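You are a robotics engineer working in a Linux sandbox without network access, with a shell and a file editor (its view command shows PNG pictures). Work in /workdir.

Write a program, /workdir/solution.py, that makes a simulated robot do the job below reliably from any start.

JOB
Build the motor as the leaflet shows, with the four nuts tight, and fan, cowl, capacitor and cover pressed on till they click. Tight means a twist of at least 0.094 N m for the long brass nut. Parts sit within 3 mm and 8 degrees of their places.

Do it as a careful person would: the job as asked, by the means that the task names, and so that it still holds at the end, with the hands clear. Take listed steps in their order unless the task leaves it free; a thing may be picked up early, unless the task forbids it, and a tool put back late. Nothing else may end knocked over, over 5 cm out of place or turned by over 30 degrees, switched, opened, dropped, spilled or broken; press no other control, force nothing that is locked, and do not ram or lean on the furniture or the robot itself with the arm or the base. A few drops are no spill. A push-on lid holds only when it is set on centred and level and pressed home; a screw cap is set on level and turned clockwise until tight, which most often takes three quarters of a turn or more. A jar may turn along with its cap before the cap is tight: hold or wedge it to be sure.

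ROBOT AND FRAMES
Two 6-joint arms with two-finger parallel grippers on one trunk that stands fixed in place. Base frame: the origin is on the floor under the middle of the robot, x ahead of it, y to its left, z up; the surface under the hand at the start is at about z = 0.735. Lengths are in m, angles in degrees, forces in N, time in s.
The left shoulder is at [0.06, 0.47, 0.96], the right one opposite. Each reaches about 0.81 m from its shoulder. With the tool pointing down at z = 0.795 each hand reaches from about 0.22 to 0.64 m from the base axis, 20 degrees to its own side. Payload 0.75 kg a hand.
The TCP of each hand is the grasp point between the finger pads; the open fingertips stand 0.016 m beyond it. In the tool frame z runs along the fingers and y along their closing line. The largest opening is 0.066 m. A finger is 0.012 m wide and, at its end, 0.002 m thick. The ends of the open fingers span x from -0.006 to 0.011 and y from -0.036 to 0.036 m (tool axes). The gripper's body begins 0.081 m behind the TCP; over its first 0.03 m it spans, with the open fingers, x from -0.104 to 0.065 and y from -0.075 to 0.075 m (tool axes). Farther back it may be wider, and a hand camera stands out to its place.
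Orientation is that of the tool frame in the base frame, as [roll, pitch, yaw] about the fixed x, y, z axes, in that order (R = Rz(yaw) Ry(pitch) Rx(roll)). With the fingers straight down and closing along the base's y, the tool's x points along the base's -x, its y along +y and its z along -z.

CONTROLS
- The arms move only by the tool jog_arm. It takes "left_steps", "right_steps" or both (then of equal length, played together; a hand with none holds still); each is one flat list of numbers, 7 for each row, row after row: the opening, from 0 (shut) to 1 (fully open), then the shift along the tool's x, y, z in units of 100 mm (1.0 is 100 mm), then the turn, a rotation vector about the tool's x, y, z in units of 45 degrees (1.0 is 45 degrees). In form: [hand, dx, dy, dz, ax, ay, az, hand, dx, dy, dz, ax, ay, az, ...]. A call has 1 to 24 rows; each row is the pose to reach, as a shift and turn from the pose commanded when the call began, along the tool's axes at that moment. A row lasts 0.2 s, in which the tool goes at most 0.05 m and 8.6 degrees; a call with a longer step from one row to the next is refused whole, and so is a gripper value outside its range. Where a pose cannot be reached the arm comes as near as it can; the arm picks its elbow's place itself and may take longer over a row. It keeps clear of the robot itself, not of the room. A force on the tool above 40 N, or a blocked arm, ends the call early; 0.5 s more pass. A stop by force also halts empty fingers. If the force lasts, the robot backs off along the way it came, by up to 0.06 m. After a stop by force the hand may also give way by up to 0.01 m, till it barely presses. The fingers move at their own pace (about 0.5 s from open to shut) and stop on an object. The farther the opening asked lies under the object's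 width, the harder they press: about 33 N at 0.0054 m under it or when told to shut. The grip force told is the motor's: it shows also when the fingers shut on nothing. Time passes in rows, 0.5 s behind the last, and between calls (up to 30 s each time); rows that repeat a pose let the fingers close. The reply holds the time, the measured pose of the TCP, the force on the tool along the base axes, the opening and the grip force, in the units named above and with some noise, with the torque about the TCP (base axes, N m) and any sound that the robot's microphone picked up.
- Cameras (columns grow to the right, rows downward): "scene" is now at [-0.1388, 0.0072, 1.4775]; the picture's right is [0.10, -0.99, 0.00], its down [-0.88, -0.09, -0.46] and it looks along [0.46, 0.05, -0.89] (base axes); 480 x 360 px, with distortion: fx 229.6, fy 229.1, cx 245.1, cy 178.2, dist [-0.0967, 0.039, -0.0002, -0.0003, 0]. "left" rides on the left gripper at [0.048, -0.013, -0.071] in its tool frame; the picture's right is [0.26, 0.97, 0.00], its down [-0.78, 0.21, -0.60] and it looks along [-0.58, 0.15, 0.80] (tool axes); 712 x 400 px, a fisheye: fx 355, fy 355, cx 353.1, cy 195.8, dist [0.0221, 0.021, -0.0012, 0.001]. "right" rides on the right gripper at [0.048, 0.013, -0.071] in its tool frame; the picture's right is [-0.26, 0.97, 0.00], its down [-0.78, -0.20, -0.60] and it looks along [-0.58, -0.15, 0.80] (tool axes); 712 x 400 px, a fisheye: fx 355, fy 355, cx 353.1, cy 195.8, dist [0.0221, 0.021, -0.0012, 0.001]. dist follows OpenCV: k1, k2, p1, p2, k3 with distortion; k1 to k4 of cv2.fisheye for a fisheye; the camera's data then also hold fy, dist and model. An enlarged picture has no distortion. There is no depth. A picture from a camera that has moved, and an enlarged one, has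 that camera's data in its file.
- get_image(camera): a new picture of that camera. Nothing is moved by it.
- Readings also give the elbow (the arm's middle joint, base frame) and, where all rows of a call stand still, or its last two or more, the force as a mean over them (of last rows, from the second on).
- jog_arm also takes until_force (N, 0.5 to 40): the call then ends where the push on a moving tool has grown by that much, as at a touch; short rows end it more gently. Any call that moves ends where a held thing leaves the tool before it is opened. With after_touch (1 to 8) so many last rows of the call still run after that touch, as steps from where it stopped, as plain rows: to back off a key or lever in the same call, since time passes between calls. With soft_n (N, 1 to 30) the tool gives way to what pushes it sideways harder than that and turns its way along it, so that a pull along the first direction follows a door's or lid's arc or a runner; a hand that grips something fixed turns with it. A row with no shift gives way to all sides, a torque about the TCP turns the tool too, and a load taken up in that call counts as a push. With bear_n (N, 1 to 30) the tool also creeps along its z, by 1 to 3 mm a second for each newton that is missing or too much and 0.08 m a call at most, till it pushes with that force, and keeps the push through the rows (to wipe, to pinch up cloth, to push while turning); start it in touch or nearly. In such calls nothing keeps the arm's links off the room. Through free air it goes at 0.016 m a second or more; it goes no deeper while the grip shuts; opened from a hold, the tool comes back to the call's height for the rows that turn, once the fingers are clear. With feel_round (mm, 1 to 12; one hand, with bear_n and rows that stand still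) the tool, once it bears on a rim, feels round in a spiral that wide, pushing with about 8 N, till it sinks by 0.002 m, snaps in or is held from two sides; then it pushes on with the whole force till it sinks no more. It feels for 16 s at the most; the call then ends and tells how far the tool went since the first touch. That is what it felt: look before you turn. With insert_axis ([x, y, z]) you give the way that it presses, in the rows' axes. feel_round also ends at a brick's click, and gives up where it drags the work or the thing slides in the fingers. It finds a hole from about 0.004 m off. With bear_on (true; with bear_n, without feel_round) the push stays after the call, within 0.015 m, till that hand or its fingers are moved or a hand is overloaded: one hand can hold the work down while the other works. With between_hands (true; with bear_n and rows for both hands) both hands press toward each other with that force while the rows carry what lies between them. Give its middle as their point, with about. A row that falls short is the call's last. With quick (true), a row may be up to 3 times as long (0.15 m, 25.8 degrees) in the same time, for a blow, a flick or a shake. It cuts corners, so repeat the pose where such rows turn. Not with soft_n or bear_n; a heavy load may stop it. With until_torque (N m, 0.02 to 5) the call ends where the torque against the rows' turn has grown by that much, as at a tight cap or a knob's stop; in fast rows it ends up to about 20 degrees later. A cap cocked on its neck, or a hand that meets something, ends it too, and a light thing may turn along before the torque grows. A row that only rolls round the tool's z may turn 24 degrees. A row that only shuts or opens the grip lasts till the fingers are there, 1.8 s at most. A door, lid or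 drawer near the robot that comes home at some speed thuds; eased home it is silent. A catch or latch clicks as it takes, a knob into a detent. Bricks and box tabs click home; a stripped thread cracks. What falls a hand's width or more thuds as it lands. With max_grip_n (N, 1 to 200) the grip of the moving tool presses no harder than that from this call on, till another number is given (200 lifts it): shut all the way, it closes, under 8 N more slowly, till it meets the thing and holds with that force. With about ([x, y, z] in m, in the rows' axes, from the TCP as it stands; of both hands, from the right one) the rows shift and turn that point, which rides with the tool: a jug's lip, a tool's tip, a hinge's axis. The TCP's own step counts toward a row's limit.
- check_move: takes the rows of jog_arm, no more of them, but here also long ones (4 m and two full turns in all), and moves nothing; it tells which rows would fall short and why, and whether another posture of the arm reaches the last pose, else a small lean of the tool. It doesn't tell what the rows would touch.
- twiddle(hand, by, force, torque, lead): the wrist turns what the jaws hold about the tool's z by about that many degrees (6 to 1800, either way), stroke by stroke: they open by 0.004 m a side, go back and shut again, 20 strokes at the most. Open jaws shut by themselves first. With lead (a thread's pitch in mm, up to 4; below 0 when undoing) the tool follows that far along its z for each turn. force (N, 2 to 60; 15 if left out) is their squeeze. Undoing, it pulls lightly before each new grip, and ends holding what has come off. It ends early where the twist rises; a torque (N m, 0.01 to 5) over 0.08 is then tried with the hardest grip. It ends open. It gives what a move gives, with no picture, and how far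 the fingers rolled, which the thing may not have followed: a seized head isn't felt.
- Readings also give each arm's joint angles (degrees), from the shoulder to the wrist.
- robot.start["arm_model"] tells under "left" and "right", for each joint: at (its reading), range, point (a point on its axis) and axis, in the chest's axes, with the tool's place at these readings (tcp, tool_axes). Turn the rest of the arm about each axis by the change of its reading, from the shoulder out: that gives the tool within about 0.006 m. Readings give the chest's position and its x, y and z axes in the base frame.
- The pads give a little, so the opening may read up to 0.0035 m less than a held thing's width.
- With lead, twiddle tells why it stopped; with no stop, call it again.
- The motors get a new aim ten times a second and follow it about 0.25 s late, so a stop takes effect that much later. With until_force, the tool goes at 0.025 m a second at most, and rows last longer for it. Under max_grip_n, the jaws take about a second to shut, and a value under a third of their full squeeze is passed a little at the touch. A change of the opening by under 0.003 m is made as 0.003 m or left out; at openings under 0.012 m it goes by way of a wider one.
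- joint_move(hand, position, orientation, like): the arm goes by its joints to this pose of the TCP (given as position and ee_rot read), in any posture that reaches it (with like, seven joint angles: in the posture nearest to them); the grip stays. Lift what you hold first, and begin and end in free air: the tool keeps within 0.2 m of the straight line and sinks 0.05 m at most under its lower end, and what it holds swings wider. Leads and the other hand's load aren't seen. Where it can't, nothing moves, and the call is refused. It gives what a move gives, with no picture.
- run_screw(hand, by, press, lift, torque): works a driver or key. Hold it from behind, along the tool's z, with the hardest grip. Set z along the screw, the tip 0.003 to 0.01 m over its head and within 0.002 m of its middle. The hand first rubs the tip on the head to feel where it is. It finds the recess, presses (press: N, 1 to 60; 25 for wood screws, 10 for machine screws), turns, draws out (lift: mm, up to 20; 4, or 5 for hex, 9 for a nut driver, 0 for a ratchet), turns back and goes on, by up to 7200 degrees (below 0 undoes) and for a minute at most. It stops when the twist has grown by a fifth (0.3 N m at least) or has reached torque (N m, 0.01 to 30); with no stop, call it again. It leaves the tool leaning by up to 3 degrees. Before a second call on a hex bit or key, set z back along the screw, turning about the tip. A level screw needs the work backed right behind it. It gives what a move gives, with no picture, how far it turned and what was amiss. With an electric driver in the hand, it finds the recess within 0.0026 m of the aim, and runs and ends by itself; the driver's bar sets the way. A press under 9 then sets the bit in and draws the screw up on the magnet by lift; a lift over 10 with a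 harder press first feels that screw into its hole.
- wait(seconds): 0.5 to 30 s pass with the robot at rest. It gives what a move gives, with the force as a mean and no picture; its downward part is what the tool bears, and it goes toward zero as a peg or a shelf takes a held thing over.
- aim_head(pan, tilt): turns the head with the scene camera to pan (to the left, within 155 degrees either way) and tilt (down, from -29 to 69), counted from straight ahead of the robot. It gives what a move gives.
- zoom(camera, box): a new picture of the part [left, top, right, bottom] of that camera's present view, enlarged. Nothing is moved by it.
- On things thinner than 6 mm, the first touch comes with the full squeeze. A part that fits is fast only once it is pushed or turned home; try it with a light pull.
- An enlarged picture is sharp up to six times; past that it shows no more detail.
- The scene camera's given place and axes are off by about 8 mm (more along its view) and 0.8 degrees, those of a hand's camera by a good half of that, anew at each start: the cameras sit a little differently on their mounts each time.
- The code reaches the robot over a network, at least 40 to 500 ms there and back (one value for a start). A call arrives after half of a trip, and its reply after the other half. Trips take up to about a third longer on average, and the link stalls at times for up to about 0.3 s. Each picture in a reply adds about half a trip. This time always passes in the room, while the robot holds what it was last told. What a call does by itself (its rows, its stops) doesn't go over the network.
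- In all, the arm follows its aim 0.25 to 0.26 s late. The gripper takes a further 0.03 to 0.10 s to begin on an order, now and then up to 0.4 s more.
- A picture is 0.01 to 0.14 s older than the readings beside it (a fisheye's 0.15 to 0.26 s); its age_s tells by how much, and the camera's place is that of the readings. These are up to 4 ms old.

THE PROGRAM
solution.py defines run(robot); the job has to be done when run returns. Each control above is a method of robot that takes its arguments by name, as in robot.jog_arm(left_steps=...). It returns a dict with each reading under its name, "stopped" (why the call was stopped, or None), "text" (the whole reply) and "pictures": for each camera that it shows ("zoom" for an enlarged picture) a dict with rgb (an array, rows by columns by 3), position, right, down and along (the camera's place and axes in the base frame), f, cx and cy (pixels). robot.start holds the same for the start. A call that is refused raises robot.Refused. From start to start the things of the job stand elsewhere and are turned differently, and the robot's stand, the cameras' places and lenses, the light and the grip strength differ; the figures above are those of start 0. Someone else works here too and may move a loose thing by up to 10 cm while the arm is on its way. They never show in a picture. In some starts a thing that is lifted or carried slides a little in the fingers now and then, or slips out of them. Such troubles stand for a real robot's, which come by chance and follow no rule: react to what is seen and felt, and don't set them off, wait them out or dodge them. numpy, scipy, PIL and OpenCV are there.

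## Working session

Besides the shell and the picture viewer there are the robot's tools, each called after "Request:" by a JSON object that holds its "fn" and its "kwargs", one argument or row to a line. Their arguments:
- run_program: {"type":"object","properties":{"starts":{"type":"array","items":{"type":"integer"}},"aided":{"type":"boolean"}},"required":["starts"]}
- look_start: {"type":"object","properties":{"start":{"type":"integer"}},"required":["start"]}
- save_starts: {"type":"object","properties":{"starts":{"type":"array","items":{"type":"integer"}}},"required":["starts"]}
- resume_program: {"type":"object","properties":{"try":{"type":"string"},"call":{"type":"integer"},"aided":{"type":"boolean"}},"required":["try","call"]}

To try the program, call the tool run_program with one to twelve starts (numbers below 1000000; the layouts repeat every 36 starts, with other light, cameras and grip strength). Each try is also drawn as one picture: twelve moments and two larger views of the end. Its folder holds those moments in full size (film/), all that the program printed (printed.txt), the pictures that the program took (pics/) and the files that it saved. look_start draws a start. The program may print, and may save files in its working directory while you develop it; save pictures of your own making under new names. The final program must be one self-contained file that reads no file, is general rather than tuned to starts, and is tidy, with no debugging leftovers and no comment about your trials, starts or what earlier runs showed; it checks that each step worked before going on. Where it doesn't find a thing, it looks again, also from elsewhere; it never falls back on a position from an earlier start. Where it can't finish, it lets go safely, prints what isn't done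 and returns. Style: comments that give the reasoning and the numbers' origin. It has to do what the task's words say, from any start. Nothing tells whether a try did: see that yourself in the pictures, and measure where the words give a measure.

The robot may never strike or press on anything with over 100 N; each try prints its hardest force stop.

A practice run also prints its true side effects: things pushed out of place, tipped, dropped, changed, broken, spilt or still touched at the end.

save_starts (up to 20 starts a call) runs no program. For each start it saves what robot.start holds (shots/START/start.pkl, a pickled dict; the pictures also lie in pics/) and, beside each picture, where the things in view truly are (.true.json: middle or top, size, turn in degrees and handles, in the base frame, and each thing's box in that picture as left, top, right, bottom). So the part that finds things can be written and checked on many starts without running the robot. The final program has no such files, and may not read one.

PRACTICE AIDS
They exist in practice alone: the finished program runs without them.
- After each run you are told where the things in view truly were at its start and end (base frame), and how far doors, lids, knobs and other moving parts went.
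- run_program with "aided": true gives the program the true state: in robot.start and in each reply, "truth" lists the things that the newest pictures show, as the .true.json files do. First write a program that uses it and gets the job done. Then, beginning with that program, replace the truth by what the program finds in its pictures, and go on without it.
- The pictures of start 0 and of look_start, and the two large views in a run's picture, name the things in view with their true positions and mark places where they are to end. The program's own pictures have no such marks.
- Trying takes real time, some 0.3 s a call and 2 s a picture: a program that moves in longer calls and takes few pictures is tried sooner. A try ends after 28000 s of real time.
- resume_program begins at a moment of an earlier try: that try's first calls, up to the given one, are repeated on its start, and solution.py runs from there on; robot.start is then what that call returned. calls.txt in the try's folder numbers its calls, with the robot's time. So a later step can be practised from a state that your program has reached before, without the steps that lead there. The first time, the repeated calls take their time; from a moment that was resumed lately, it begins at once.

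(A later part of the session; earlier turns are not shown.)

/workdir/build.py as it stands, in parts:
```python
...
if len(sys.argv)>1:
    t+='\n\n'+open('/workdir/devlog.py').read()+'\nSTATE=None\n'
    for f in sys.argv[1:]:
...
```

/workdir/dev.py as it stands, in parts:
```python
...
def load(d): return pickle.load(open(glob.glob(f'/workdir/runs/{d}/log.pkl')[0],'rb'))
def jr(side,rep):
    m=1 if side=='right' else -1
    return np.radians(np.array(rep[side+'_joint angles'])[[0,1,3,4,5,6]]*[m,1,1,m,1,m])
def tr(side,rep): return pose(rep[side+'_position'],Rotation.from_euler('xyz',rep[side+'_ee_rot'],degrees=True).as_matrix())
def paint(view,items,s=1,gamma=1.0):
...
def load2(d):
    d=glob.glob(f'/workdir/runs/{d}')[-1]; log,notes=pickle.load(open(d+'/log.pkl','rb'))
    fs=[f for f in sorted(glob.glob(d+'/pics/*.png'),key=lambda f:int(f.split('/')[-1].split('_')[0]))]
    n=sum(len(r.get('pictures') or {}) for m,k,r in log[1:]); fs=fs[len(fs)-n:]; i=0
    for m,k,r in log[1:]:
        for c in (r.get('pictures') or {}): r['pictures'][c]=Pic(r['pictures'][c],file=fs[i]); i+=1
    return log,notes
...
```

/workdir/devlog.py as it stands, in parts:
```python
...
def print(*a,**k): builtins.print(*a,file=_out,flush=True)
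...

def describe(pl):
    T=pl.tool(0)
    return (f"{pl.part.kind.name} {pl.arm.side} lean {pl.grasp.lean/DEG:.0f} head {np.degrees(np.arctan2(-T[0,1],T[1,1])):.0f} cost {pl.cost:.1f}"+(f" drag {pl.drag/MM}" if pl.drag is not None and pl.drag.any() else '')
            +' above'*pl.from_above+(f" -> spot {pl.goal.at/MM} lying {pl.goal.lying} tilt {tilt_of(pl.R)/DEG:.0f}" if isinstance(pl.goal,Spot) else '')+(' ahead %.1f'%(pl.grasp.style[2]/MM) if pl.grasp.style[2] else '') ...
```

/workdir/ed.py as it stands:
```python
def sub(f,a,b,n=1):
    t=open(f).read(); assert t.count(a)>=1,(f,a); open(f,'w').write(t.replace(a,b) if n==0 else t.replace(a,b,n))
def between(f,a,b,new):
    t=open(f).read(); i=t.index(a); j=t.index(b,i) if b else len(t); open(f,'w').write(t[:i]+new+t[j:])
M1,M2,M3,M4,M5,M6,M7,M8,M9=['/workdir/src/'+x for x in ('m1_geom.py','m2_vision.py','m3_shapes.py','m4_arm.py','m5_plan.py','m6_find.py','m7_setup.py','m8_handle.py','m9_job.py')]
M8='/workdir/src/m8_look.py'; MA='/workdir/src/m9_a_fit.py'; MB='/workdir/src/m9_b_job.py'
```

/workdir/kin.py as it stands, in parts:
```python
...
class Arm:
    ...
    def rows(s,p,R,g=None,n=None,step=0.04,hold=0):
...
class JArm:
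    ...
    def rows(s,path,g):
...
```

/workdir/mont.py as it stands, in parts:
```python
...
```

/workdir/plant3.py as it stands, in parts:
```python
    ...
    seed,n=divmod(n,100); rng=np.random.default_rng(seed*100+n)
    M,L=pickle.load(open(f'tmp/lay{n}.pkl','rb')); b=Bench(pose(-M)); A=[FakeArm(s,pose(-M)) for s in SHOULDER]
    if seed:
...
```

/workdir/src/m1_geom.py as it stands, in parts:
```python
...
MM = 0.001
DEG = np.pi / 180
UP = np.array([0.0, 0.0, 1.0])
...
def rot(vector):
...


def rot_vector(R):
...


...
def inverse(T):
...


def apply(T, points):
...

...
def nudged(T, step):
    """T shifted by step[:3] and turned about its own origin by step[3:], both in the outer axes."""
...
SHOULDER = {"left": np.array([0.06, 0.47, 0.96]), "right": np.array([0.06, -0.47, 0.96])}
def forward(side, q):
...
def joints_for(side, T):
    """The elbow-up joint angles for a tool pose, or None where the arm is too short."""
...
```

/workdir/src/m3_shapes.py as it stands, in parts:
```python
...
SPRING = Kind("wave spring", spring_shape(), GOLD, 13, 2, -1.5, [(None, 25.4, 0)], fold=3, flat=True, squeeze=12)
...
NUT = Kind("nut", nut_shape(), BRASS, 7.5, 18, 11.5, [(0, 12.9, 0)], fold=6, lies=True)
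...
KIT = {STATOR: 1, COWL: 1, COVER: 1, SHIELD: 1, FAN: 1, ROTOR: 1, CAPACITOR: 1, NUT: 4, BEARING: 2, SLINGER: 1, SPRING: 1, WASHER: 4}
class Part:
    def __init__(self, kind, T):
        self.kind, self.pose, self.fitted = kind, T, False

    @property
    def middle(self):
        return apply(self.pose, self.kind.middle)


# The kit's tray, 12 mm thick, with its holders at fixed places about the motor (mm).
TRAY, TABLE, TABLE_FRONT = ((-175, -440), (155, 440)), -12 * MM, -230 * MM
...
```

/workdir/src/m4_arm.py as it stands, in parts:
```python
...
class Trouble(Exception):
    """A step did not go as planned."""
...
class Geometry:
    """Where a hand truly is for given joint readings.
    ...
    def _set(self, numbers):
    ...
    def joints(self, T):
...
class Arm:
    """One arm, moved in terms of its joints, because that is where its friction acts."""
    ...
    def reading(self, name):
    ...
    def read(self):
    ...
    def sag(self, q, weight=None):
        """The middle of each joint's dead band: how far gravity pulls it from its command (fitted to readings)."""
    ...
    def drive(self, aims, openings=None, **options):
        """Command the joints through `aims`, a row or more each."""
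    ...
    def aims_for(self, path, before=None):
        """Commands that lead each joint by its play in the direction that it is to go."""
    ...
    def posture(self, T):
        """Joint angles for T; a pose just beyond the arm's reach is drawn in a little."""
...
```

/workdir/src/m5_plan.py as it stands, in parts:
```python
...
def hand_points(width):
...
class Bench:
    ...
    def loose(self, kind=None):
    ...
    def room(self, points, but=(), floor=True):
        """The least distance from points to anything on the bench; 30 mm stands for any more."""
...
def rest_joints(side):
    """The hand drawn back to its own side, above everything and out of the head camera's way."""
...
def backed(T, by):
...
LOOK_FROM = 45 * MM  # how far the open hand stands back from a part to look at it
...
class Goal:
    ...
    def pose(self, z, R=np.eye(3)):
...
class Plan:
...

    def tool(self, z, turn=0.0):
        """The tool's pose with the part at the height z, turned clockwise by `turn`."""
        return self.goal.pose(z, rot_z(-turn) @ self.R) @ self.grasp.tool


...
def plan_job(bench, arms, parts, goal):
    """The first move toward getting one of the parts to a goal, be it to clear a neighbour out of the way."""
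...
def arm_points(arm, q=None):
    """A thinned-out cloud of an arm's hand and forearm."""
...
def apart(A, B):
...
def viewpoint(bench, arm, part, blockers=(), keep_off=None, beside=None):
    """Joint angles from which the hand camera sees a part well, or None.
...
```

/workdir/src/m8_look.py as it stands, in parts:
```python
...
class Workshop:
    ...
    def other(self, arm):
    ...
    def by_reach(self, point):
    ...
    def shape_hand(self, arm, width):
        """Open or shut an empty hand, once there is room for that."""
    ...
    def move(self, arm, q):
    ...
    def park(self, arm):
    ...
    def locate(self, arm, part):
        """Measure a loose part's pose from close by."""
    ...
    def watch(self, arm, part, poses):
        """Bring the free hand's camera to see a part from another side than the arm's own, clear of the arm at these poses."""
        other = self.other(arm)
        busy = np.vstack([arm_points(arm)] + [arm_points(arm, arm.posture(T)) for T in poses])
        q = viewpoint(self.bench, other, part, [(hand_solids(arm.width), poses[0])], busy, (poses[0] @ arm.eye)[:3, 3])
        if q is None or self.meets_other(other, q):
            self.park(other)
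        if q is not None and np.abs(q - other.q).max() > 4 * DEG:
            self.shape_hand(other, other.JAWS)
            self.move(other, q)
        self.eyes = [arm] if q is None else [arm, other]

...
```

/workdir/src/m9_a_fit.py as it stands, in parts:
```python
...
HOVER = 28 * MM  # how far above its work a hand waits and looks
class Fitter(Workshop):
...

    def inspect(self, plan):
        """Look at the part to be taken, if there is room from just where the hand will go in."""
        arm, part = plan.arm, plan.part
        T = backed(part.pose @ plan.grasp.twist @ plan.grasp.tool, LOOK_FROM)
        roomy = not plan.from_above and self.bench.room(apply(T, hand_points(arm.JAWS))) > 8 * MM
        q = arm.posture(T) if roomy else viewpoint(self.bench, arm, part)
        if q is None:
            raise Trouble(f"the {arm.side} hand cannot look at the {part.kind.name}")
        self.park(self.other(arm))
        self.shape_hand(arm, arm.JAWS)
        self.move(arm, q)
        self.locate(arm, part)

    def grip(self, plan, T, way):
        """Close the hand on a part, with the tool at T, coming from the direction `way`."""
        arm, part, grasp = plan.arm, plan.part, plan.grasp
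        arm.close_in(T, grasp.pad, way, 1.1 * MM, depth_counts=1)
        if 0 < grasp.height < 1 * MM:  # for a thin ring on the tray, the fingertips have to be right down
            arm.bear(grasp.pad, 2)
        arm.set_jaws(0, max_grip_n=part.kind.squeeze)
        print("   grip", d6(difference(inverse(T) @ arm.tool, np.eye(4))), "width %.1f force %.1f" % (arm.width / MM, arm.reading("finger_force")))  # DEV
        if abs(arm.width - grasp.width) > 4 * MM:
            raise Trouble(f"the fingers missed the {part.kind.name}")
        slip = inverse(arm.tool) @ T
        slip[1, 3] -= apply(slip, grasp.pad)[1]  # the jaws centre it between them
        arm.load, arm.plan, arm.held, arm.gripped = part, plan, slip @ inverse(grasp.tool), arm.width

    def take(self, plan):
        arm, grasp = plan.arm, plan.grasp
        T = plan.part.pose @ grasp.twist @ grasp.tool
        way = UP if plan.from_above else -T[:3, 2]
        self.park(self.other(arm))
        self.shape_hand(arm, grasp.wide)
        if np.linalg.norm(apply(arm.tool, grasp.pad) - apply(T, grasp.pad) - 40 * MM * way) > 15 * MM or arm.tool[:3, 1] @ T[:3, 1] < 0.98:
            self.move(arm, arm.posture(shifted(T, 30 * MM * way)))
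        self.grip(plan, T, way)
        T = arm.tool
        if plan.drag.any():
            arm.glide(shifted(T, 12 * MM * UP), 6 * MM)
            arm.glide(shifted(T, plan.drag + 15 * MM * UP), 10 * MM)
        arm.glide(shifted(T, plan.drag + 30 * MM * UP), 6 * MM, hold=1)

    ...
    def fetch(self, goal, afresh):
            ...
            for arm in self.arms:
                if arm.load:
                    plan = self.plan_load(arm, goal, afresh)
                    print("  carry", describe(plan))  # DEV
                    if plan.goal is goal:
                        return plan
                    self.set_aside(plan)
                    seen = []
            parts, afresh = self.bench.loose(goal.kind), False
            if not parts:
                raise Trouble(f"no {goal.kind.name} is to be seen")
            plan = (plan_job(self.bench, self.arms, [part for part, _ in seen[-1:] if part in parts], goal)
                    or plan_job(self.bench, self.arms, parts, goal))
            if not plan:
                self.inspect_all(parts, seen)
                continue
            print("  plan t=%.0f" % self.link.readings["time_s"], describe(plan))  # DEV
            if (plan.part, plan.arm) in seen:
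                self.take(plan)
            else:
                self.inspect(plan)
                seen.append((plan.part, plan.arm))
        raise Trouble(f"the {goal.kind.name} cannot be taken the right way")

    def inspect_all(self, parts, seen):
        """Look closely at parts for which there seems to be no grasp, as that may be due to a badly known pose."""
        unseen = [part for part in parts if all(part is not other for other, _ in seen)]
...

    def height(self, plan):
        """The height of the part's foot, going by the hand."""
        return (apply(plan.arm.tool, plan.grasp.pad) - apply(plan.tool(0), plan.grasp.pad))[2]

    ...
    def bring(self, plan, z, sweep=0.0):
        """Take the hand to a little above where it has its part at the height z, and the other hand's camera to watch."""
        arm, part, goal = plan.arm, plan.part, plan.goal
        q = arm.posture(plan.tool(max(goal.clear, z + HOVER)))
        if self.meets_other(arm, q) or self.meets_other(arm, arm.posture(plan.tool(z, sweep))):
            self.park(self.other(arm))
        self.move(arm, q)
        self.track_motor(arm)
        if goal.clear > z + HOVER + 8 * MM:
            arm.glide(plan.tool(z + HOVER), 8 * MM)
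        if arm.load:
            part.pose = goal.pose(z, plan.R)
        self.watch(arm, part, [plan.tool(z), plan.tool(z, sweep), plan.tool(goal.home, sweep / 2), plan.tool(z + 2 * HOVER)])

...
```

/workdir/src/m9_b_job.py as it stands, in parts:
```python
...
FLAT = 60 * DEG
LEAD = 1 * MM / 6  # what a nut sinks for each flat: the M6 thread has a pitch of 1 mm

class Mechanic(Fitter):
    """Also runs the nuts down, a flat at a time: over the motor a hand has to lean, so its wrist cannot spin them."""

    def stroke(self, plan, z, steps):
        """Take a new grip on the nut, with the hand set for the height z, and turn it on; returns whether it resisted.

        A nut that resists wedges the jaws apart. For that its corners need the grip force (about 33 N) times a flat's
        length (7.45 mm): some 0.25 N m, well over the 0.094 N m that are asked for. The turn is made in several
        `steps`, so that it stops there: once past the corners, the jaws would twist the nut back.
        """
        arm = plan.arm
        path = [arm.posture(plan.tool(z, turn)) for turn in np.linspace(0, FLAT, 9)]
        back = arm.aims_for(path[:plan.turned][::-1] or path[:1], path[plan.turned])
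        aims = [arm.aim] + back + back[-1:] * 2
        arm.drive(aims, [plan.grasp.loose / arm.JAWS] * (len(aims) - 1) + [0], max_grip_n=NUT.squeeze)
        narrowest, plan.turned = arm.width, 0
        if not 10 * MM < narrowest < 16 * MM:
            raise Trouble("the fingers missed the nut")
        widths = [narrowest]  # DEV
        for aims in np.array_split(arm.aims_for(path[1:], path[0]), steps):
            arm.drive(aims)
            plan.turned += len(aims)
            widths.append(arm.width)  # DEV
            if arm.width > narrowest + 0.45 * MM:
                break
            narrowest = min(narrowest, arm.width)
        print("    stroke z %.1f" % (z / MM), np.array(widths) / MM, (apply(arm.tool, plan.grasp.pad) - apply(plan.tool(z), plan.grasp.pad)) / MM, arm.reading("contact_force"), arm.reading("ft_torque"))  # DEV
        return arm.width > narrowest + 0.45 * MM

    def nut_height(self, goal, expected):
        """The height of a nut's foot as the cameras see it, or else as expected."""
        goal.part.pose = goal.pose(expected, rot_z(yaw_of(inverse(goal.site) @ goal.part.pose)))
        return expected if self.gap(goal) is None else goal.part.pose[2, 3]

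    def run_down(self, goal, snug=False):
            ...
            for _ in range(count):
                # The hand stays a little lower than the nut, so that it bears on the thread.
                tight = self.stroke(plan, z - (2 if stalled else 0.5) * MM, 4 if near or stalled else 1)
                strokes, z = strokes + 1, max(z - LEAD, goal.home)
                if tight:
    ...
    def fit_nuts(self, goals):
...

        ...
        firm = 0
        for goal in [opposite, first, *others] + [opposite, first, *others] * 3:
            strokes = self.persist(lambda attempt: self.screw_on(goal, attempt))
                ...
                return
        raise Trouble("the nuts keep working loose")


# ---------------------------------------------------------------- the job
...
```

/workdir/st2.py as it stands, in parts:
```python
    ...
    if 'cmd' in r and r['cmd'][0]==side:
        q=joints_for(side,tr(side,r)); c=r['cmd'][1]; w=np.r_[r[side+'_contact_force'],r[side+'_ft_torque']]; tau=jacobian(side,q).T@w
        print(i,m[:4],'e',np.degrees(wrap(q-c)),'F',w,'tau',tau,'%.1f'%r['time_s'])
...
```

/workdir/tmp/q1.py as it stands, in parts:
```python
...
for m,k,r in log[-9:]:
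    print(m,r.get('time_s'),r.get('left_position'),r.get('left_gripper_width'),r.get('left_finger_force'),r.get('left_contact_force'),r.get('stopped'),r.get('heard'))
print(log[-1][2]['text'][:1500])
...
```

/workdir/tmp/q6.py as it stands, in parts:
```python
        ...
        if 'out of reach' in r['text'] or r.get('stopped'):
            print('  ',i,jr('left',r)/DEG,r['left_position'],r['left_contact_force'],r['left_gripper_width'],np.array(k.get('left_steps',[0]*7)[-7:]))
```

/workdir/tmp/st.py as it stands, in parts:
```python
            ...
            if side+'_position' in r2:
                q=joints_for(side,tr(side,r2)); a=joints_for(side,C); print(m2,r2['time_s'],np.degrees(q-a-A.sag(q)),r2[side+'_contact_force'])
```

```bash
cd /workdir; python3 - <<'E'
from ed import *
between(MB,'    def stroke(self','    def nut_height','''    def stroke(self, plan, z, sinks, steps):
        """Take a new grip on the nut at the height z and turn it on, while the hand `sinks`; returns whether it resisted.

        A nut that resists wedges the jaws apart. For that its corners need the grip force (about 33 N) times a flat's
        length (7.45 mm): some 0.25 N m, well over the 0.094 N m that are asked for. The turn is made in several
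        `steps`, so that it stops there: once past the corners, the jaws would twist the nut back.
        """
        arm = plan.arm
        path = [arm.posture(plan.tool(z - sinks * min(1, 3 * share), share * FLAT)) for share in np.linspace(0, 1, 9)]
        back = arm.aims_for(path[:plan.turned][::-1] or path[:1], path[plan.turned])
        aims = [arm.aim] + back + back[-1:] * 2
        arm.drive(aims, [plan.grasp.loose / arm.JAWS] * (len(aims) - 1) + [0], max_grip_n=NUT.squeeze)
        narrowest, plan.turned = arm.width, 0
        if not 10 * MM < narrowest < 16 * MM:
            raise Trouble("the fingers missed the nut")
        widths = [narrowest]  # DEV
        for aims in np.array_split(arm.aims_for(path[1:], path[0]), steps):
            arm.drive(aims)
            plan.turned += len(aims)
            widths.append(arm.width)  # DEV
            if arm.width > narrowest + 0.45 * MM:
                break
            narrowest = min(narrowest, arm.width)
        print("    stroke z %.1f" % (z / MM), np.array(widths) / MM, (apply(arm.tool, plan.grasp.pad) - apply(plan.tool(z), plan.grasp.pad)) / MM, arm.reading("contact_force"), arm.reading("ft_torque"))  # DEV
        return arm.width > narrowest + 0.45 * MM

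''')
sub(MB,'''                # The hand stays a little lower than the nut, so that it bears on the thread.
                tight = self.stroke(plan, z - (2 if stalled else 0.5) * MM, 4 if near or stalled else 1)
''','''                # Till the thread has caught, the hand bears on it with a few newtons.
                starting = z > goal.home + 4 * MM and (stalled or strokes < 4)
                tight = self.stroke(plan, z, 2 * MM if starting else LEAD, 4 if near or stalled else 1)
''')
sub(MB,'''                return
        raise Trouble("the nuts keep working loose")
''','''                break
''')
sub(MB,'for goal in [opposite, first, *others] + [opposite, first, *others] * 3:','for goal in [opposite, first, *others] * 4:')
between(MA,'    def inspect(self, plan):','    def grip(self','''    def inspect(self, arm, part, T=None):
        """Look at a part; if there is room, from just where the tool will go in to take it at T."""
        roomy = T is not None and self.bench.room(apply(backed(T, LOOK_FROM), hand_points(arm.JAWS))) > 8 * MM
        q = arm.posture(backed(T, LOOK_FROM)) if roomy else viewpoint(self.bench, arm, part)
        if q is None:
            raise Trouble(f"the {arm.side} hand cannot look at the {part.kind.name}")
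        self.park(self.other(arm))
        self.shape_hand(arm, arm.JAWS)
        self.move(arm, q)
        self.locate(arm, part)

''')
sub(MA,'''        T = plan.part.pose @ grasp.twist @ grasp.tool
        way = UP if''','''        T = plan.pick
        way = UP if''')
sub(M5,'''    def tool(self, z, turn=0.0):''','''    @property
    def pick(self):
        """The tool's pose as it takes the part."""
        return self.part.pose @ self.grasp.twist @ self.grasp.tool

    def tool(self, z, turn=0.0):''')
between(MA,'            parts, afresh = self.bench.loose','    def height(self','''            parts, afresh = self.bench.loose(goal.kind), False
            plan = (plan_job(self.bench, self.arms, [part for part, _ in seen[-1:] if part in parts], goal)
                    or plan_job(self.bench, self.arms, parts, goal))
            if plan: print("  plan t=%.0f" % self.link.readings["time_s"], describe(plan))  # DEV
            unseen = [part for part in parts if all(part is not other for other, _ in seen)]
            if (plan.part, plan.arm) in seen:
                self.take(plan)
            elif plan:
                self.inspect(plan.arm, plan.part, None if plan.from_above else plan.pick)
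                seen.append((plan.part, plan.arm))
            elif unseen:  # that there is no grasp may be due to a badly known pose
                seen.append((unseen[0], self.by_reach(unseen[0].middle)[0]))
                self.inspect(*seen[-1][::-1])
            else:
                break
        raise Trouble(f"no {goal.kind.name} is to be {'had' if self.bench.loose(goal.kind) else 'seen'}")

''')
sub(MA,'''        q = arm.posture(plan.tool(max(goal.clear, z + HOVER)))
''','''        above = plan.tool(max(goal.clear, z + HOVER))
        q = arm.posture(above)
''')
sub(MA,"plan.tool(goal.home, sweep / 2), plan.tool(z + 2 * HOVER)])","plan.tool(goal.home, sweep / 2), above])")
sub(M8,'''        busy = np.vstack([arm_points(arm)] + [arm_points(arm, arm.posture(T)) for T in poses])
''','''        busy = np.vstack([arm_points(arm)] + [arm_points(arm, arm.geometry.joints(T)) for T in poses])
''')
E
cat > mock.py <<'E'
"""python3 mock.py LAYOUT...: the whole job against an ideal kinematic robot with perfect sight (checks flow and planning only)"""
from dev import *
import builtins,traceback,io,os
src=open('devlog.py').read(); exec(src[src.index('def describe'):])
KK={k.name:k for k in KIT}; VERB=os.environ.get('V')
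log0=load2('017_start0')[0]; START=log0[0][2]
class Mock:
    class Refused(Exception): pass
    def __init__(s,M,L):
        s.M=M; s.t=0; s.calls=0; s.pics=0; s.cmd={k:rest_joints(k) for k in SHOULDER}; s.q=dict(s.cmd); s.w={k:.066 for k in SHOULDER}; s.block=0; s.fz=0; s.heard=None; s.arms={}; s.rise=0
        s.start=s.reply(); s.start['pictures']={k:{**p,'rgb':np.zeros((400,712,3),np.uint8)} for k,p in START['pictures'].items()}; s.minapart=(1,0)
    def note(s,*a,**k): pass
    def reply(s):
        r={'stopped':None,'text':'','time_s':s.t}
        for k in SHOULDER:
            T=forward(k,s.q[k]); r.update({k+'_position':T[:3,3].tolist(),k+'_ee_rot':Rotation.from_matrix(T[:3,:3]).as_euler('xyz',degrees=True).tolist(),k+'_gripper_width':s.w[k],k+'_contact_force':[0,0,s.fz],k+'_ft_torque':[0,0,0],k+'_finger_force':0,k+'_joint angles':[0]*7})
        if s.heard: r['heard']=s.heard; s.heard=None
        s.calls+=1; s.t+=.3; return r
    def settle(s,k):
        a=s.arms.get(k); c=s.cmd[k]+(a.sag(s.q[k]) if a else 0); c=s.cmd[k]+(a.sag(c) if a else 0); s.q[k]=np.clip(s.q[k],c-Arm.PLAY,c+Arm.PLAY)
    def joint_move(s,hand,position,orientation,like): s.cmd[hand]=joints_for(hand,pose(position,Rotation.from_euler('xyz',orientation,degrees=True).as_matrix())); s.settle(hand); s.t+=2; return s.reply()
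    def wait(s,seconds): s.t+=seconds; return s.reply()
    def jog_arm(s,**k):
        side='left' if 'left_steps' in k else 'right'; rows=np.reshape(k[side+'_steps'],(-1,7)); T0=forward(side,s.cmd[side]); assert len(rows)<=24; last=np.zeros(7)
        for r in rows:
            assert np.linalg.norm(r[1:4]-last[1:4])<=.5 and np.linalg.norm(rot_vector(rot(r[4:]*45*DEG)@rot(last[4:]*45*DEG).T))<8.6*DEG; last=r
            s.cmd[side]=joints_for(side,T0@nudged(np.eye(4),np.r_[r[1:4]*.1,r[4:]*45*DEG])); s.settle(side); w=max(r[0]*.066,s.block if r[0]==0 else 0); s.t+=.2+(.6 if abs(w-s.w[side])>.002 else 0); s.w[side]=w
            if len(s.arms)==2: s.minapart=min(s.minapart,(apart(*[arm_points(a,s.q[a.side]) for a in s.arms.values()]),s.t))
        if s.rise and 'max_grip_n' not in k and rows[-1][0]==0: s.w[side]+=.001
        s.t+=.5; return s.reply()
def job(n):
    seed,n=divmod(n,100); rng=np.random.default_rng(seed*100+n); M,L=pickle.load(open(f'tmp/lay{n}.pkl','rb')); R=Mock(M,L); G=globals(); out=[]
    G['print']=(builtins.print if VERB else lambda *a,**k: out.append(' '.join(map(str,a))))
    class H:
        def __init__(s,link): s.stand=pose(-M)
        def views(s): R.t+=3; return []
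    def cal(arm,stand):
        arm.geometry=Geometry(arm.side,stand); R.arms[arm.side]=arm; R.t+=30
        if seed: arm.geometry._set(np.r_[rng.normal(0,1.8*DEG,6),np.zeros(12)])
        arm.eye=arm.given_eye=inverse(tr(arm.side,START))@arm.lens.given
    class S:
        def __init__(s,b,views): s.b=b
        def run(s,believed,enough):
            s.b.parts+= believed if len(believed)+len(s.b.parts)>8 else [Part(KK[k],T) for k,T in L]; return []
    class V:
        def __init__(s,arm): s.tool=arm.tool; s.camera=arm.tool@arm.eye; s.blockers=[]; R.pics+=1; R.t+=.5
    G.update(Head=H,calibrate=cal,Search=S,fit=lambda items,T,*a,**k:(T,.9),seek=lambda v,sh,g,*a,**k:(g[0],.9)); Arm.look=lambda s,*a: V(s)
    class Mech(MechanicReal):
        nz={}
        def grip(s,plan,T,way): R.block=plan.grasp.width-.7*MM; super().grip(plan,T,way)
        def let_go(s,plan): R.block=0; R.rise=0; super().let_go(plan)
        def stroke(s,plan,z,sinks,steps):
            g=plan.goal; R.block=12.2*MM; s.nz[g]=max(s.nz.get(g,127.7*MM)-LEAD,g.home); R.rise=s.nz[g]<=g.home; return super().stroke(plan,z,sinks,steps)
        def measure(s,part,views,doubt,guesses):
            if not part.fitted: return part.pose,.9
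            g=[g for _,gs in s.steps for g in gs if g.part is part][0]
            z=s.nz.get(g,127.7*MM) if g.kind is NUT else g.home+(2.4*MM+g.slack*(g.kind is not SPRING) if (g.clicks or seed>1) and not getattr(g,'tamped',0) else 0)
            return g.pose(z,guesses[0][:3,:3]),.9
        def tamp(s,g,w,f): g.tamped=1; R.click=g.clicks; super().tamp(g,w,f); R.click=0
    def bear(s,point,force):
        R.fz=force; R.heard='snap' if force>17 and getattr(R,'click',0) else None; s.drive([s.aim]*4)
    Arm.bear=bear; G['Mechanic']=Mech
    def leaf(site): Mech.steps=leafletReal(site); return list(Mech.steps)
    G['leaflet']=leaf; t0=time.time()
    try: run(R)
    except Exception: out.append(traceback.format_exc())
    builtins.print('==',seed,n,M[:2],'sim %.0f s, calls %d, pics %d, cpu %.0f, arms apart %.0f at %.0f'%(R.t,R.calls,R.pics,time.time()-t0,R.minapart[0]/MM,R.minapart[1]))
    last=''
    for l in out:
        w=l.split(); key=' '.join(w[2:]) if w[0] in('plan','touch') else ''
        if w[0] in('plan','touch','carry'):
            if (float(w[w.index('cost')+1])>8 or 'spot' in l) and key!=last: builtins.print(l)
            last=key
        elif not l.startswith(' ') and w[0] not in('nut',) and 'missing []' not in l: builtins.print(l[:1500])
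MechanicReal,leafletReal=Mechanic,leaflet
for n in map(int,sys.argv[1:]): job(n)
E
V=1 timeout 550 python3 mock.py 0 2>&1 | grep -v "align\|sink\|measure" | awk '!/stroke/ || NR%12==0' | cut -c1-170 | head -150
```

```text
== 0 0 [0.39 0.05] sim 5 s, calls 3, pics 0, cpu 0, arms apart 1000 at 0
Traceback (most recent call last):
  File "/workdir/mock.py", line 65, in job
    try: run(R)
         ~~~^^^
  File "/workdir/src/m9_b_job.py", line 123, in run
    mechanic = Mechanic(robot)
  File "/workdir/src/m8_look.py", line 22, in __init__
    self.head = Head(self.link)
                ~~~~^^^^^^^^^^^
  File "/workdir/src/m7_setup.py", line 12, in __init__
    link.call("aim_head", pan=pan, tilt=tilt)
    ~~~~~~~~~^^^^^^^^^^^^^^^^^^^^^^^^^^^^^^^^
  File "/workdir/src/m4_arm.py", line 18, in call
    reply = getattr(self.robot, control)(**arguments)
            ~~~~~~~^^^^^^^^^^^^^^^^^^^^^
AttributeError: 'Mock' object has no attribute 'aim_head'
```

```bash
cd /workdir; python3 - <<'E'
from ed import *
sub('mock.py',"G=globals(); out=[]","G=vars(sys.modules['dev']); G['describe']=describe; out=[]")
E
V=1 timeout 550 python3 mock.py 0 2>&1 | grep -v "align\|sink\|measure" | awk '!/stroke/ || NR%12==0' | cut -c1-170 | head -150
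```

```text
survey: missing [] [('wave ', [-125, 160, 8], 0), ('beari', [-125, 220, 6], 0), ('beari', [-125, 280, 6], 0), ('sling', [85, 280, 6], 0), ('washe', [-130, -150, 8], 0), (
  plan t=5 wave spring left lean 40 head -135 cost 5.4
   locate [0.9] [0. 0. 0.] [0. 0. 0.] at [-125.  160.    8.] tilt 0.0
  plan t=76 wave spring left lean 40 head -135 cost 5.4
   grip [ 0.01  0.04 -0.02] [-0.01  0.01  0.01] width 24.7 force 0.0
  carry wave spring left lean 40 head -135 cost 1.7
   track 0.90 [0. 0. 0.] [0. 0. 0.] base [0. 0.]
  plan t=113 bearing left lean 40 head -135 cost 5.2
   locate [0.9] [0. 0. 0.] [0. 0. 0.] at [-125.  280.    6.] tilt 0.0
  plan t=129 bearing left lean 40 head -135 cost 5.2
   grip [ 0.02  0.03 -0.02] [-0.01  0.01  0.01] width 25.1 force 0.0
  carry bearing left lean 40 head -135 cost 2.3
   track 0.90 [0. 0. 0.] [0. 0. 0.] base [0. 0.]
  plan t=165 stator left lean 5 head -83 cost 0.1
   locate [0.9] [0. 0. 0.] [0. 0. 0.] at [ 23.58 170.15  -0.23] tilt 0.5
  plan t=182 stator left lean 5 head -83 cost 0.1
   grip [-0.04  0.   -0.01] [ 0.   -0.01 -0.  ] width 59.3 force 0.0
  carry stator left lean 5 head -82 cost 0.1
   track 0.90 [0. 0. 0.] [0. 0. 0.] base [0. 0.]
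  plan t=222 rotor left lean 10 head -53 cost 0.1
   locate [0.9] [0. 0. 0.] [0. 0. 0.] at [ 24.7  258.72  -0.15] tilt 0.4
  plan t=233 rotor left lean 10 head -53 cost 0.1
   grip [-0.03  0.02 -0.01] [-0.03 -0.01  0.03] width 9.3 force 0.0
  carry rotor left lean 10 head -53 cost 0.0
   track 0.90 [0. 0. 0.] [0. 0. 0.] base [0. 0.]
  plan t=280 bearing left lean 0 head -53 cost 0.1
   locate [0.9] [0. 0. 0.] [0. 0. 0.] at [-125.  220.    6.] tilt 0.0
  plan t=291 bearing left lean 0 head -53 cost 0.1
   grip [-0.05 -0.01 -0.01] [ 0.   -0.02 -0.  ] width 25.1 force 0.0
  carry bearing left lean 0 head -52 cost 0.0
   track 0.90 [0. 0. 0.] [0. 0. 0.] base [0. 0.]
  plan t=339 top end shield left lean 15 head -23 cost 1.5 drag [18.34  7.99  0.  ]
   locate [0.9] [0. 0. 0.] [0. 0. 0.] at [-168.33   48.91   -0.14] tilt 0.3
  plan t=357 top end shield left lean 15 head -23 cost 1.5 drag [18.34  7.99  0.  ]
   grip [ 0.02  0.03 -0.02] [-0.01  0.01  0.01] width 52.5 force 0.0
  carry top end shield left lean 15 head -23 cost 0.1
   track 0.90 [0. 0. 0.] [0. 0. 0.] base [0. 0.]
  plan t=408 washer right lean 30 head 60 cost 2.3
   locate [0.9] [0. 0. 0.] [0. 0. 0.] at [-130. -198.    8.] tilt 0.0
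  plan t=420 washer right lean 30 head 60 cost 2.3
   grip [ 0.02 -0.03 -0.02] [ 0.01  0.01 -0.01] width 14.3 force 0.0
  carry washer right lean 30 head 60 cost 0.4
   track 0.90 [0. 0. 0.] [0. 0. 0.] base [0. 0.]
  plan t=457 washer right lean 10 head 60 cost 0.9
   locate [0.9] [0. 0. 0.] [0. 0. 0.] at [-130. -150.    8.] tilt 0.0
  plan t=472 washer right lean 10 head 60 cost 0.9
   grip [ 0.01 -0.04 -0.02] [0.02 0.01 0.01] width 14.3 force 0.0
  carry washer right lean 10 head 60 cost 0.1
   track 0.90 [0. 0. 0.] [0. 0. 0.] base [0. 0.]
  plan t=507 washer right lean 25 head 60 cost 1.6
   locate [0.9] [0. 0. 0.] [0. 0. 0.] at [-130. -246.    8.] tilt 0.0
  plan t=520 washer right lean 25 head 60 cost 1.6
   grip [ 0.02 -0.03 -0.02] [ 0.01  0.01 -0.01] width 14.3 force 0.0
  carry washer right lean 25 head 60 cost 0.0
   track 0.90 [0. 0. 0.] [0. 0. 0.] base [0. 0.]
  plan t=556 washer right lean 20 head 52 cost 1.4
   locate [0.9] [0. 0. 0.] [0. 0. 0.] at [-130. -294.    8.] tilt 0.0
  plan t=571 washer right lean 20 head 52 cost 1.4
   grip [ 0.03 -0.03 -0.02] [ 0.01  0.01 -0.01] width 14.3 force 0.0
  carry washer right lean 20 head 53 cost 0.0
   track 0.90 [0. 0. 0.] [0. 0. 0.] base [0. 0.]
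  plan t=605 nut left lean 0 head -45 cost 0.0
   locate [0.9] [0. 0. 0.] [0. 0. 0.] at [-79.85 184.99  -0.05] tilt 0.6
  plan t=617 nut left lean 0 head -45 cost 0.0
   grip [-0.02 -0.07 -0.02] [ 0.03 -0.01 -0.04] width 12.2 force 0.0
  carry nut left lean 0 head -45 cost 0.0
   track 0.90 [0. 0. 0.] [0. 0. 0.] base [0. 0.]
  touch t=653 nut left lean 0 head -15 cost 0.1
   track 0.90 [0. 0. 0.] [0. 0. 0.] base [0. 0.]
    stroke z 127.4 [12.2 12.2] [-0.01  0.   -1.94] [0, 0, 0] [0, 0, 0]
    stroke z 125.4 [12.2 12.2] [-0.01  0.   -0.11] [0, 0, 0] [0, 0, 0]
    stroke z 123.4 [12.2 12.2] [-0.01  0.   -0.11] [0, 0, 0] [0, 0, 0]
  plan t=910 nut right lean 15 head 60 cost 0.3
   locate [0.9] [0. 0. 0.] [0. 0. 0.] at [ 101.74 -324.81   -0.07] tilt 0.5
  plan t=919 nut right lean 15 head 60 cost 0.3
   grip [ 0.01 -0.01  0.01] [ 0.    0.   -0.02] width 12.2 force 0.0
  carry nut right lean 15 head 60 cost 0.0
   track 0.90 [0. 0. 0.] [0. 0. 0.] base [0. 0.]
  touch t=955 nut right lean 15 head 90 cost 0.4
   track 0.90 [0. 0. 0.] [0. 0. 0.] base [0. 0.]
    stroke z 126.2 [12.2 12.2] [ 0.    0.01 -0.22] [0, 0, 0] [0, 0, 0]
    stroke z 124.2 [12.2 12.2] [ 0.    0.01 -0.22] [0, 0, 0] [0, 0, 0]
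    stroke z 122.2 [12.2 12.2 12.2 12.2 12.2] [ 0.    0.01 -0.22] [0, 0, 0] [0, 0, 0]
  touch t=1227 nut left lean 0 head -15 cost 0.1
   track 0.90 [0. 0. 0.] [0. 0. 0.] base [0. 0.]
  plan t=1292 nut right lean 25 head 60 cost 1.5
   locate [0.9] [0. 0. 0.] [0. 0. 0.] at [  -7.48 -250.31   -0.  ] tilt 0.7
  plan t=1302 nut right lean 25 head 60 cost 1.5
   grip [0.01 0.   0.01] [ 0.  0. -0.] width 12.2 force 0.0
  carry nut right lean 25 head 60 cost 0.0
   track 0.90 [0. 0. 0.] [0. 0. 0.] base [0. 0.]
  touch t=1339 nut left lean 0 head -22 cost 0.1
   track 0.90 [0. 0. 0.] [0. 0. 0.] base [0. 0.]
    stroke z 127.0 [12.2 12.2] [-0.01  0.01 -0.11] [0, 0, 0] [0, 0, 0]
    stroke z 125.0 [12.2 12.2] [-0.01  0.01 -0.11] [0, 0, 0] [0, 0, 0]
    stroke z 123.0 [12.2 12.2] [-0.01  0.01 -0.11] [0, 0, 0] [0, 0, 0]
  plan t=1640 nut right lean 20 head 53 cost 1.3
   locate [0.9] [0. 0. 0.] [0. 0. 0.] at [ -82.71 -353.48   -0.06] tilt 0.7
  plan t=1653 nut right lean 20 head 53 cost 1.3
   grip [ 0.02 -0.04 -0.02] [ 0.02  0.01 -0.01] width 12.2 force 0.0
  carry nut right lean 20 head 53 cost 0.0
   track 0.90 [0. 0. 0.] [0. 0. 0.] base [0. 0.]
  touch t=1688 nut left lean 10 head -30 cost 0.3
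   track 0.90 [0. 0. 0.] [0. 0. 0.] base [0. 0.]
    stroke z 126.7 [12.2 12.2] [ 0.01 -0.   -0.22] [0, 0, 0] [0, 0, 0]
    stroke z 124.7 [12.2 12.2] [ 0.01 -0.   -0.22] [0, 0, 0] [0, 0, 0]
    stroke z 122.7 [12.2 12.2] [ 0.01 -0.   -0.22] [0, 0, 0] [0, 0, 0]
  touch t=1974 nut left lean 5 head -22 cost 0.1
   track 0.90 [0. 0. 0.] [0. 0. 0.] base [0. 0.]
  touch t=1994 nut left lean 0 head -15 cost 0.1
   track 0.90 [0. 0. 0.] [0. 0. 0.] base [0. 0.]
  touch t=2025 nut left lean 0 head -22 cost 0.1
   track 0.90 [0. 0. 0.] [0. 0. 0.] base [0. 0.]
  plan t=2055 slinger ring left lean 0 head -53 cost 0.0
   locate [0.9] [0. 0. 0.] [0. 0. 0.] at [ 85. 280.   6.] tilt 0.0
  plan t=2067 slinger ring left lean 0 head -53 cost 0.0
   grip [-0.04  0.01 -0.02] [ 0.   -0.02 -0.  ] width 19.3 force 0.0
  carry slinger ring left lean 0 head -52 cost 0.0
   track 0.90 [0. 0. 0.] [0. 0. 0.] base [0. 0.]
  plan t=2108 fan right lean 20 head 60 cost 0.5 ahead -23.5
   locate [0.9] [0. 0. 0.] [0. 0. 0.] at [ 152.64 -257.44   -0.01] tilt 0.2
  plan t=2120 fan right lean 20 head 60 cost 0.5 ahead -23.5
   grip [0.01 0.03 0.01] [-0.02  0.01  0.04] width 1.1 force 0.0
  carry fan right lean 20 head 60 cost 0.0 ahead -23.5
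   track 0.90 [0. 0. 0.] [0. 0. 0.] base [0. 0.]
  touch t=2154 fan left lean 5 head -53 cost 0.0
   track 0.90 [0. 0. 0.] [0. 0. 0.] base [0. 0.]
    press 6 [ 0.04  0.01 -1.5 ] [0, 0, 6.0]
    press 12 [ 0.04  0.01 -1.5 ] [0, 0, np.float64(12.0)]
   ! jog_arm {'heard': 'snap'}
    press 18 [ 0.04  0.01 -1.5 ] [0, 0, np.float64(18.0)]
  plan t=2188 cowl right lean 25 head 60 cost 1.0
   locate [0.9] [0. 0. 0.] [0. 0. 0.] at [  51.57 -161.38   -0.29] tilt 0.3
  plan t=2197 cowl right lean 25 head 60 cost 1.0
   grip [0.01 0.   0.01] [ 0.    0.   -0.03] width 59.3 force 0.0
  carry cowl right lean 25 head 60 cost 0.0
   track 0.90 [0. 0. 0.] [0. 0. 0.] base [0. 0.]
  touch t=2235 cowl left lean 5 head -53 cost 0.0
   track 0.90 [0. 0. 0.] [0. 0. 0.] base [0. 0.]
    press 6 [ 0.04  0.01 -1.5 ] [0, 0, 6.0]
    press 12 [ 0.04  0.01 -1.5 ] [0, 0, np.float64(12.0)]
   ! jog_arm {'heard': 'snap'}
    press 18 [ 0.04  0.01 -1.5 ] [0, 0, np.float64(18.0)]
  plan t=2271 cover right lean 15 head 90 cost 1.0
   locate [0.9] [0. 0. 0.] [0. 0. 0.] at [ -70.2 -184.2    0.1] tilt 1.0
  plan t=2279 cover right lean 15 head 90 cost 1.0
   grip [0.   0.   0.01] [ 0.  0. -0.] width 49.1 force 0.0
  carry cover right lean 15 head 90 cost 0.2
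   track 0.90 [0. 0. 0.] [0. 0. 0.] base [0. 0.]
  touch t=2313 cover right lean 15 head 75 cost 0.3
```

```bash
cd /workdir; (timeout 560 python3 mock.py 203 206 202 210 213 11 > tmp/ma.txt 2>&1 &); timeout 560 python3 mock.py 204 209 205 208 212 > tmp/mb.txt 2>&1; sleep 20; cat tmp/ma.txt tmp/mb.txt | cut -c1-200
```

```text
Still running in the background as job /tmp/bash_jobs.1000/17b89d8d9001 (pid 7602).
```

```bash
cd /workdir; cat tmp/ma.txt tmp/mb.txt | cut -c1-200; ps aux | grep mock | head
```

```text
agent     7641  0.0  0.0   4320  2680 ?        S    05:27   0:00 grep mock
```

```bash
cd /workdir; export OMP_NUM_THREADS=1 OPENBLAS_NUM_THREADS=1; (timeout 280 python3 -u mock.py 203 206 202 > tmp/ma.txt 2>&1 &); timeout 280 python3 -u -m cProfile -o tmp/prof mock.py 204 > tmp/mb.txt 2>&1; cat tmp/ma.txt tmp/mb.txt | cut -c1-200; python3 -c "
import pstats; pstats.Stats('tmp/prof').sort_stats('cumtime').print_stats(28)" | cut -c1-150 | tail -34
```

```text
== 2 3 [0.44 0.1 ] sim 414 s, calls 131, pics 41, cpu 31, arms apart 60 at 211
no rotor is to be had; trying again
no rotor is to be had; trying again
no rotor is to be had; trying again
no rotor is to be had; trying again
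no rotor is to be had; trying again
no rotor is to be had; trying again
no rotor is to be had; trying again
no rotor is to be had; trying again
Not done: rotor, upper bearing, top end shield, washers, nuts, slinger ring, fan, cowl, cover, capacitor (no rotor is to be had).
== 2 4 [0.54 0.  ] sim 2736 s, calls 1106, pics 272, cpu 145, arms apart 46 at 929
  plan t=209 stator left lean 50 head 0 cost 12.0 drag [-67.02  43.69   0.  ]
  plan t=1880 nut right lean 48 head 60 cost 8.3
  plan t=2606 capacitor right lean 15 head 60 cost 4.0 -> spot [-130.    0.] lying False tilt 0
  carry capacitor right lean 15 head 60 cost 3.7 -> spot [-130.    0.] lying False tilt 0
   Ordered by: cumulative time
   List reduced from 2763 to 28 due to restriction <28>

   ncalls  tottime  percall  cumtime  percall filename:lineno(function)
    522/1    0.005    0.000  146.061  146.061 {built-in method builtins.exec}
        1    0.000    0.000  146.061  146.061 mock.py:1(<module>)
        1    0.001    0.001  145.497  145.497 mock.py:31(job)
        1    0.000    0.000  145.494  145.494 /workdir/src/m9_b_job.py:121(run)
       24    0.000    0.000  145.144    6.048 /workdir/src/m9_a_fit.py:323(persist)
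       19    0.000    0.000  120.188    6.326 /workdir/src/m9_a_fit.py:337(put_in)
       15    0.000    0.000  106.829    7.122 /workdir/src/m9_b_job.py:136(<lambda>)
       19    0.002    0.000   70.672    3.720 /workdir/src/m9_a_fit.py:86(fetch)
    32814   10.243    0.000   70.136    0.002 /workdir/src/m5_plan.py:80(room)
391900/139408    0.096    0.000   62.379    0.000 {built-in method builtins.min}
       60    0.001    0.000   58.386    0.973 /workdir/src/m5_plan.py:441(plan_job)
    91/87    0.205    0.002   58.334    0.671 /workdir/src/m5_plan.py:366(plan_move)
  3767253   56.260    0.000   56.260    0.000 {method 'reduce' of 'numpy.ufunc' objects}
 2852/870    0.010    0.000   50.453    0.058 /workdir/src/m5_plan.py:331(cheapest)
1307/1261    0.488    0.000   40.426    0.032 /workdir/src/m5_plan.py:335(plan_placing)
        1    0.000    0.000   38.314   38.314 /workdir/src/m9_b_job.py:81(fit_nuts)
        8    0.000    0.000   38.314    4.789 /workdir/src/m9_b_job.py:76(screw_on)
       41    0.002    0.000   34.855    0.850 /workdir/src/m9_a_fit.py:160(bring)
     3767    0.091    0.000   33.700    0.009 /workdir/src/m5_plan.py:238(place_crowding)
     1069    0.133    0.000   32.851    0.031 /workdir/src/m4_arm.py:143(drive)
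       22    0.001    0.000   31.678    1.440 /workdir/src/m9_a_fit.py:235(reach_for)
        7    0.000    0.000   31.345    4.478 /workdir/src/m9_b_job.py:91(<lambda>)
     1105    0.016    0.000   30.648    0.028 /workdir/src/m4_arm.py:16(call)
     1075    0.253    0.000   30.624    0.028 mock.py:23(jog_arm)
      113    0.018    0.000   29.699    0.263 /workdir/src/m5_plan.py:443(<genexpr>)
   163181    7.907    0.000   28.700    0.000 /workdir/src/m2_vision.py:96(distance)
        6    0.000    0.000   28.685    4.781 /workdir/src/m5_plan.py:425(plan_part)
       34    0.011    0.000   28.664    0.843 /workdir/src/m5_plan.py:429(plan_to)
```

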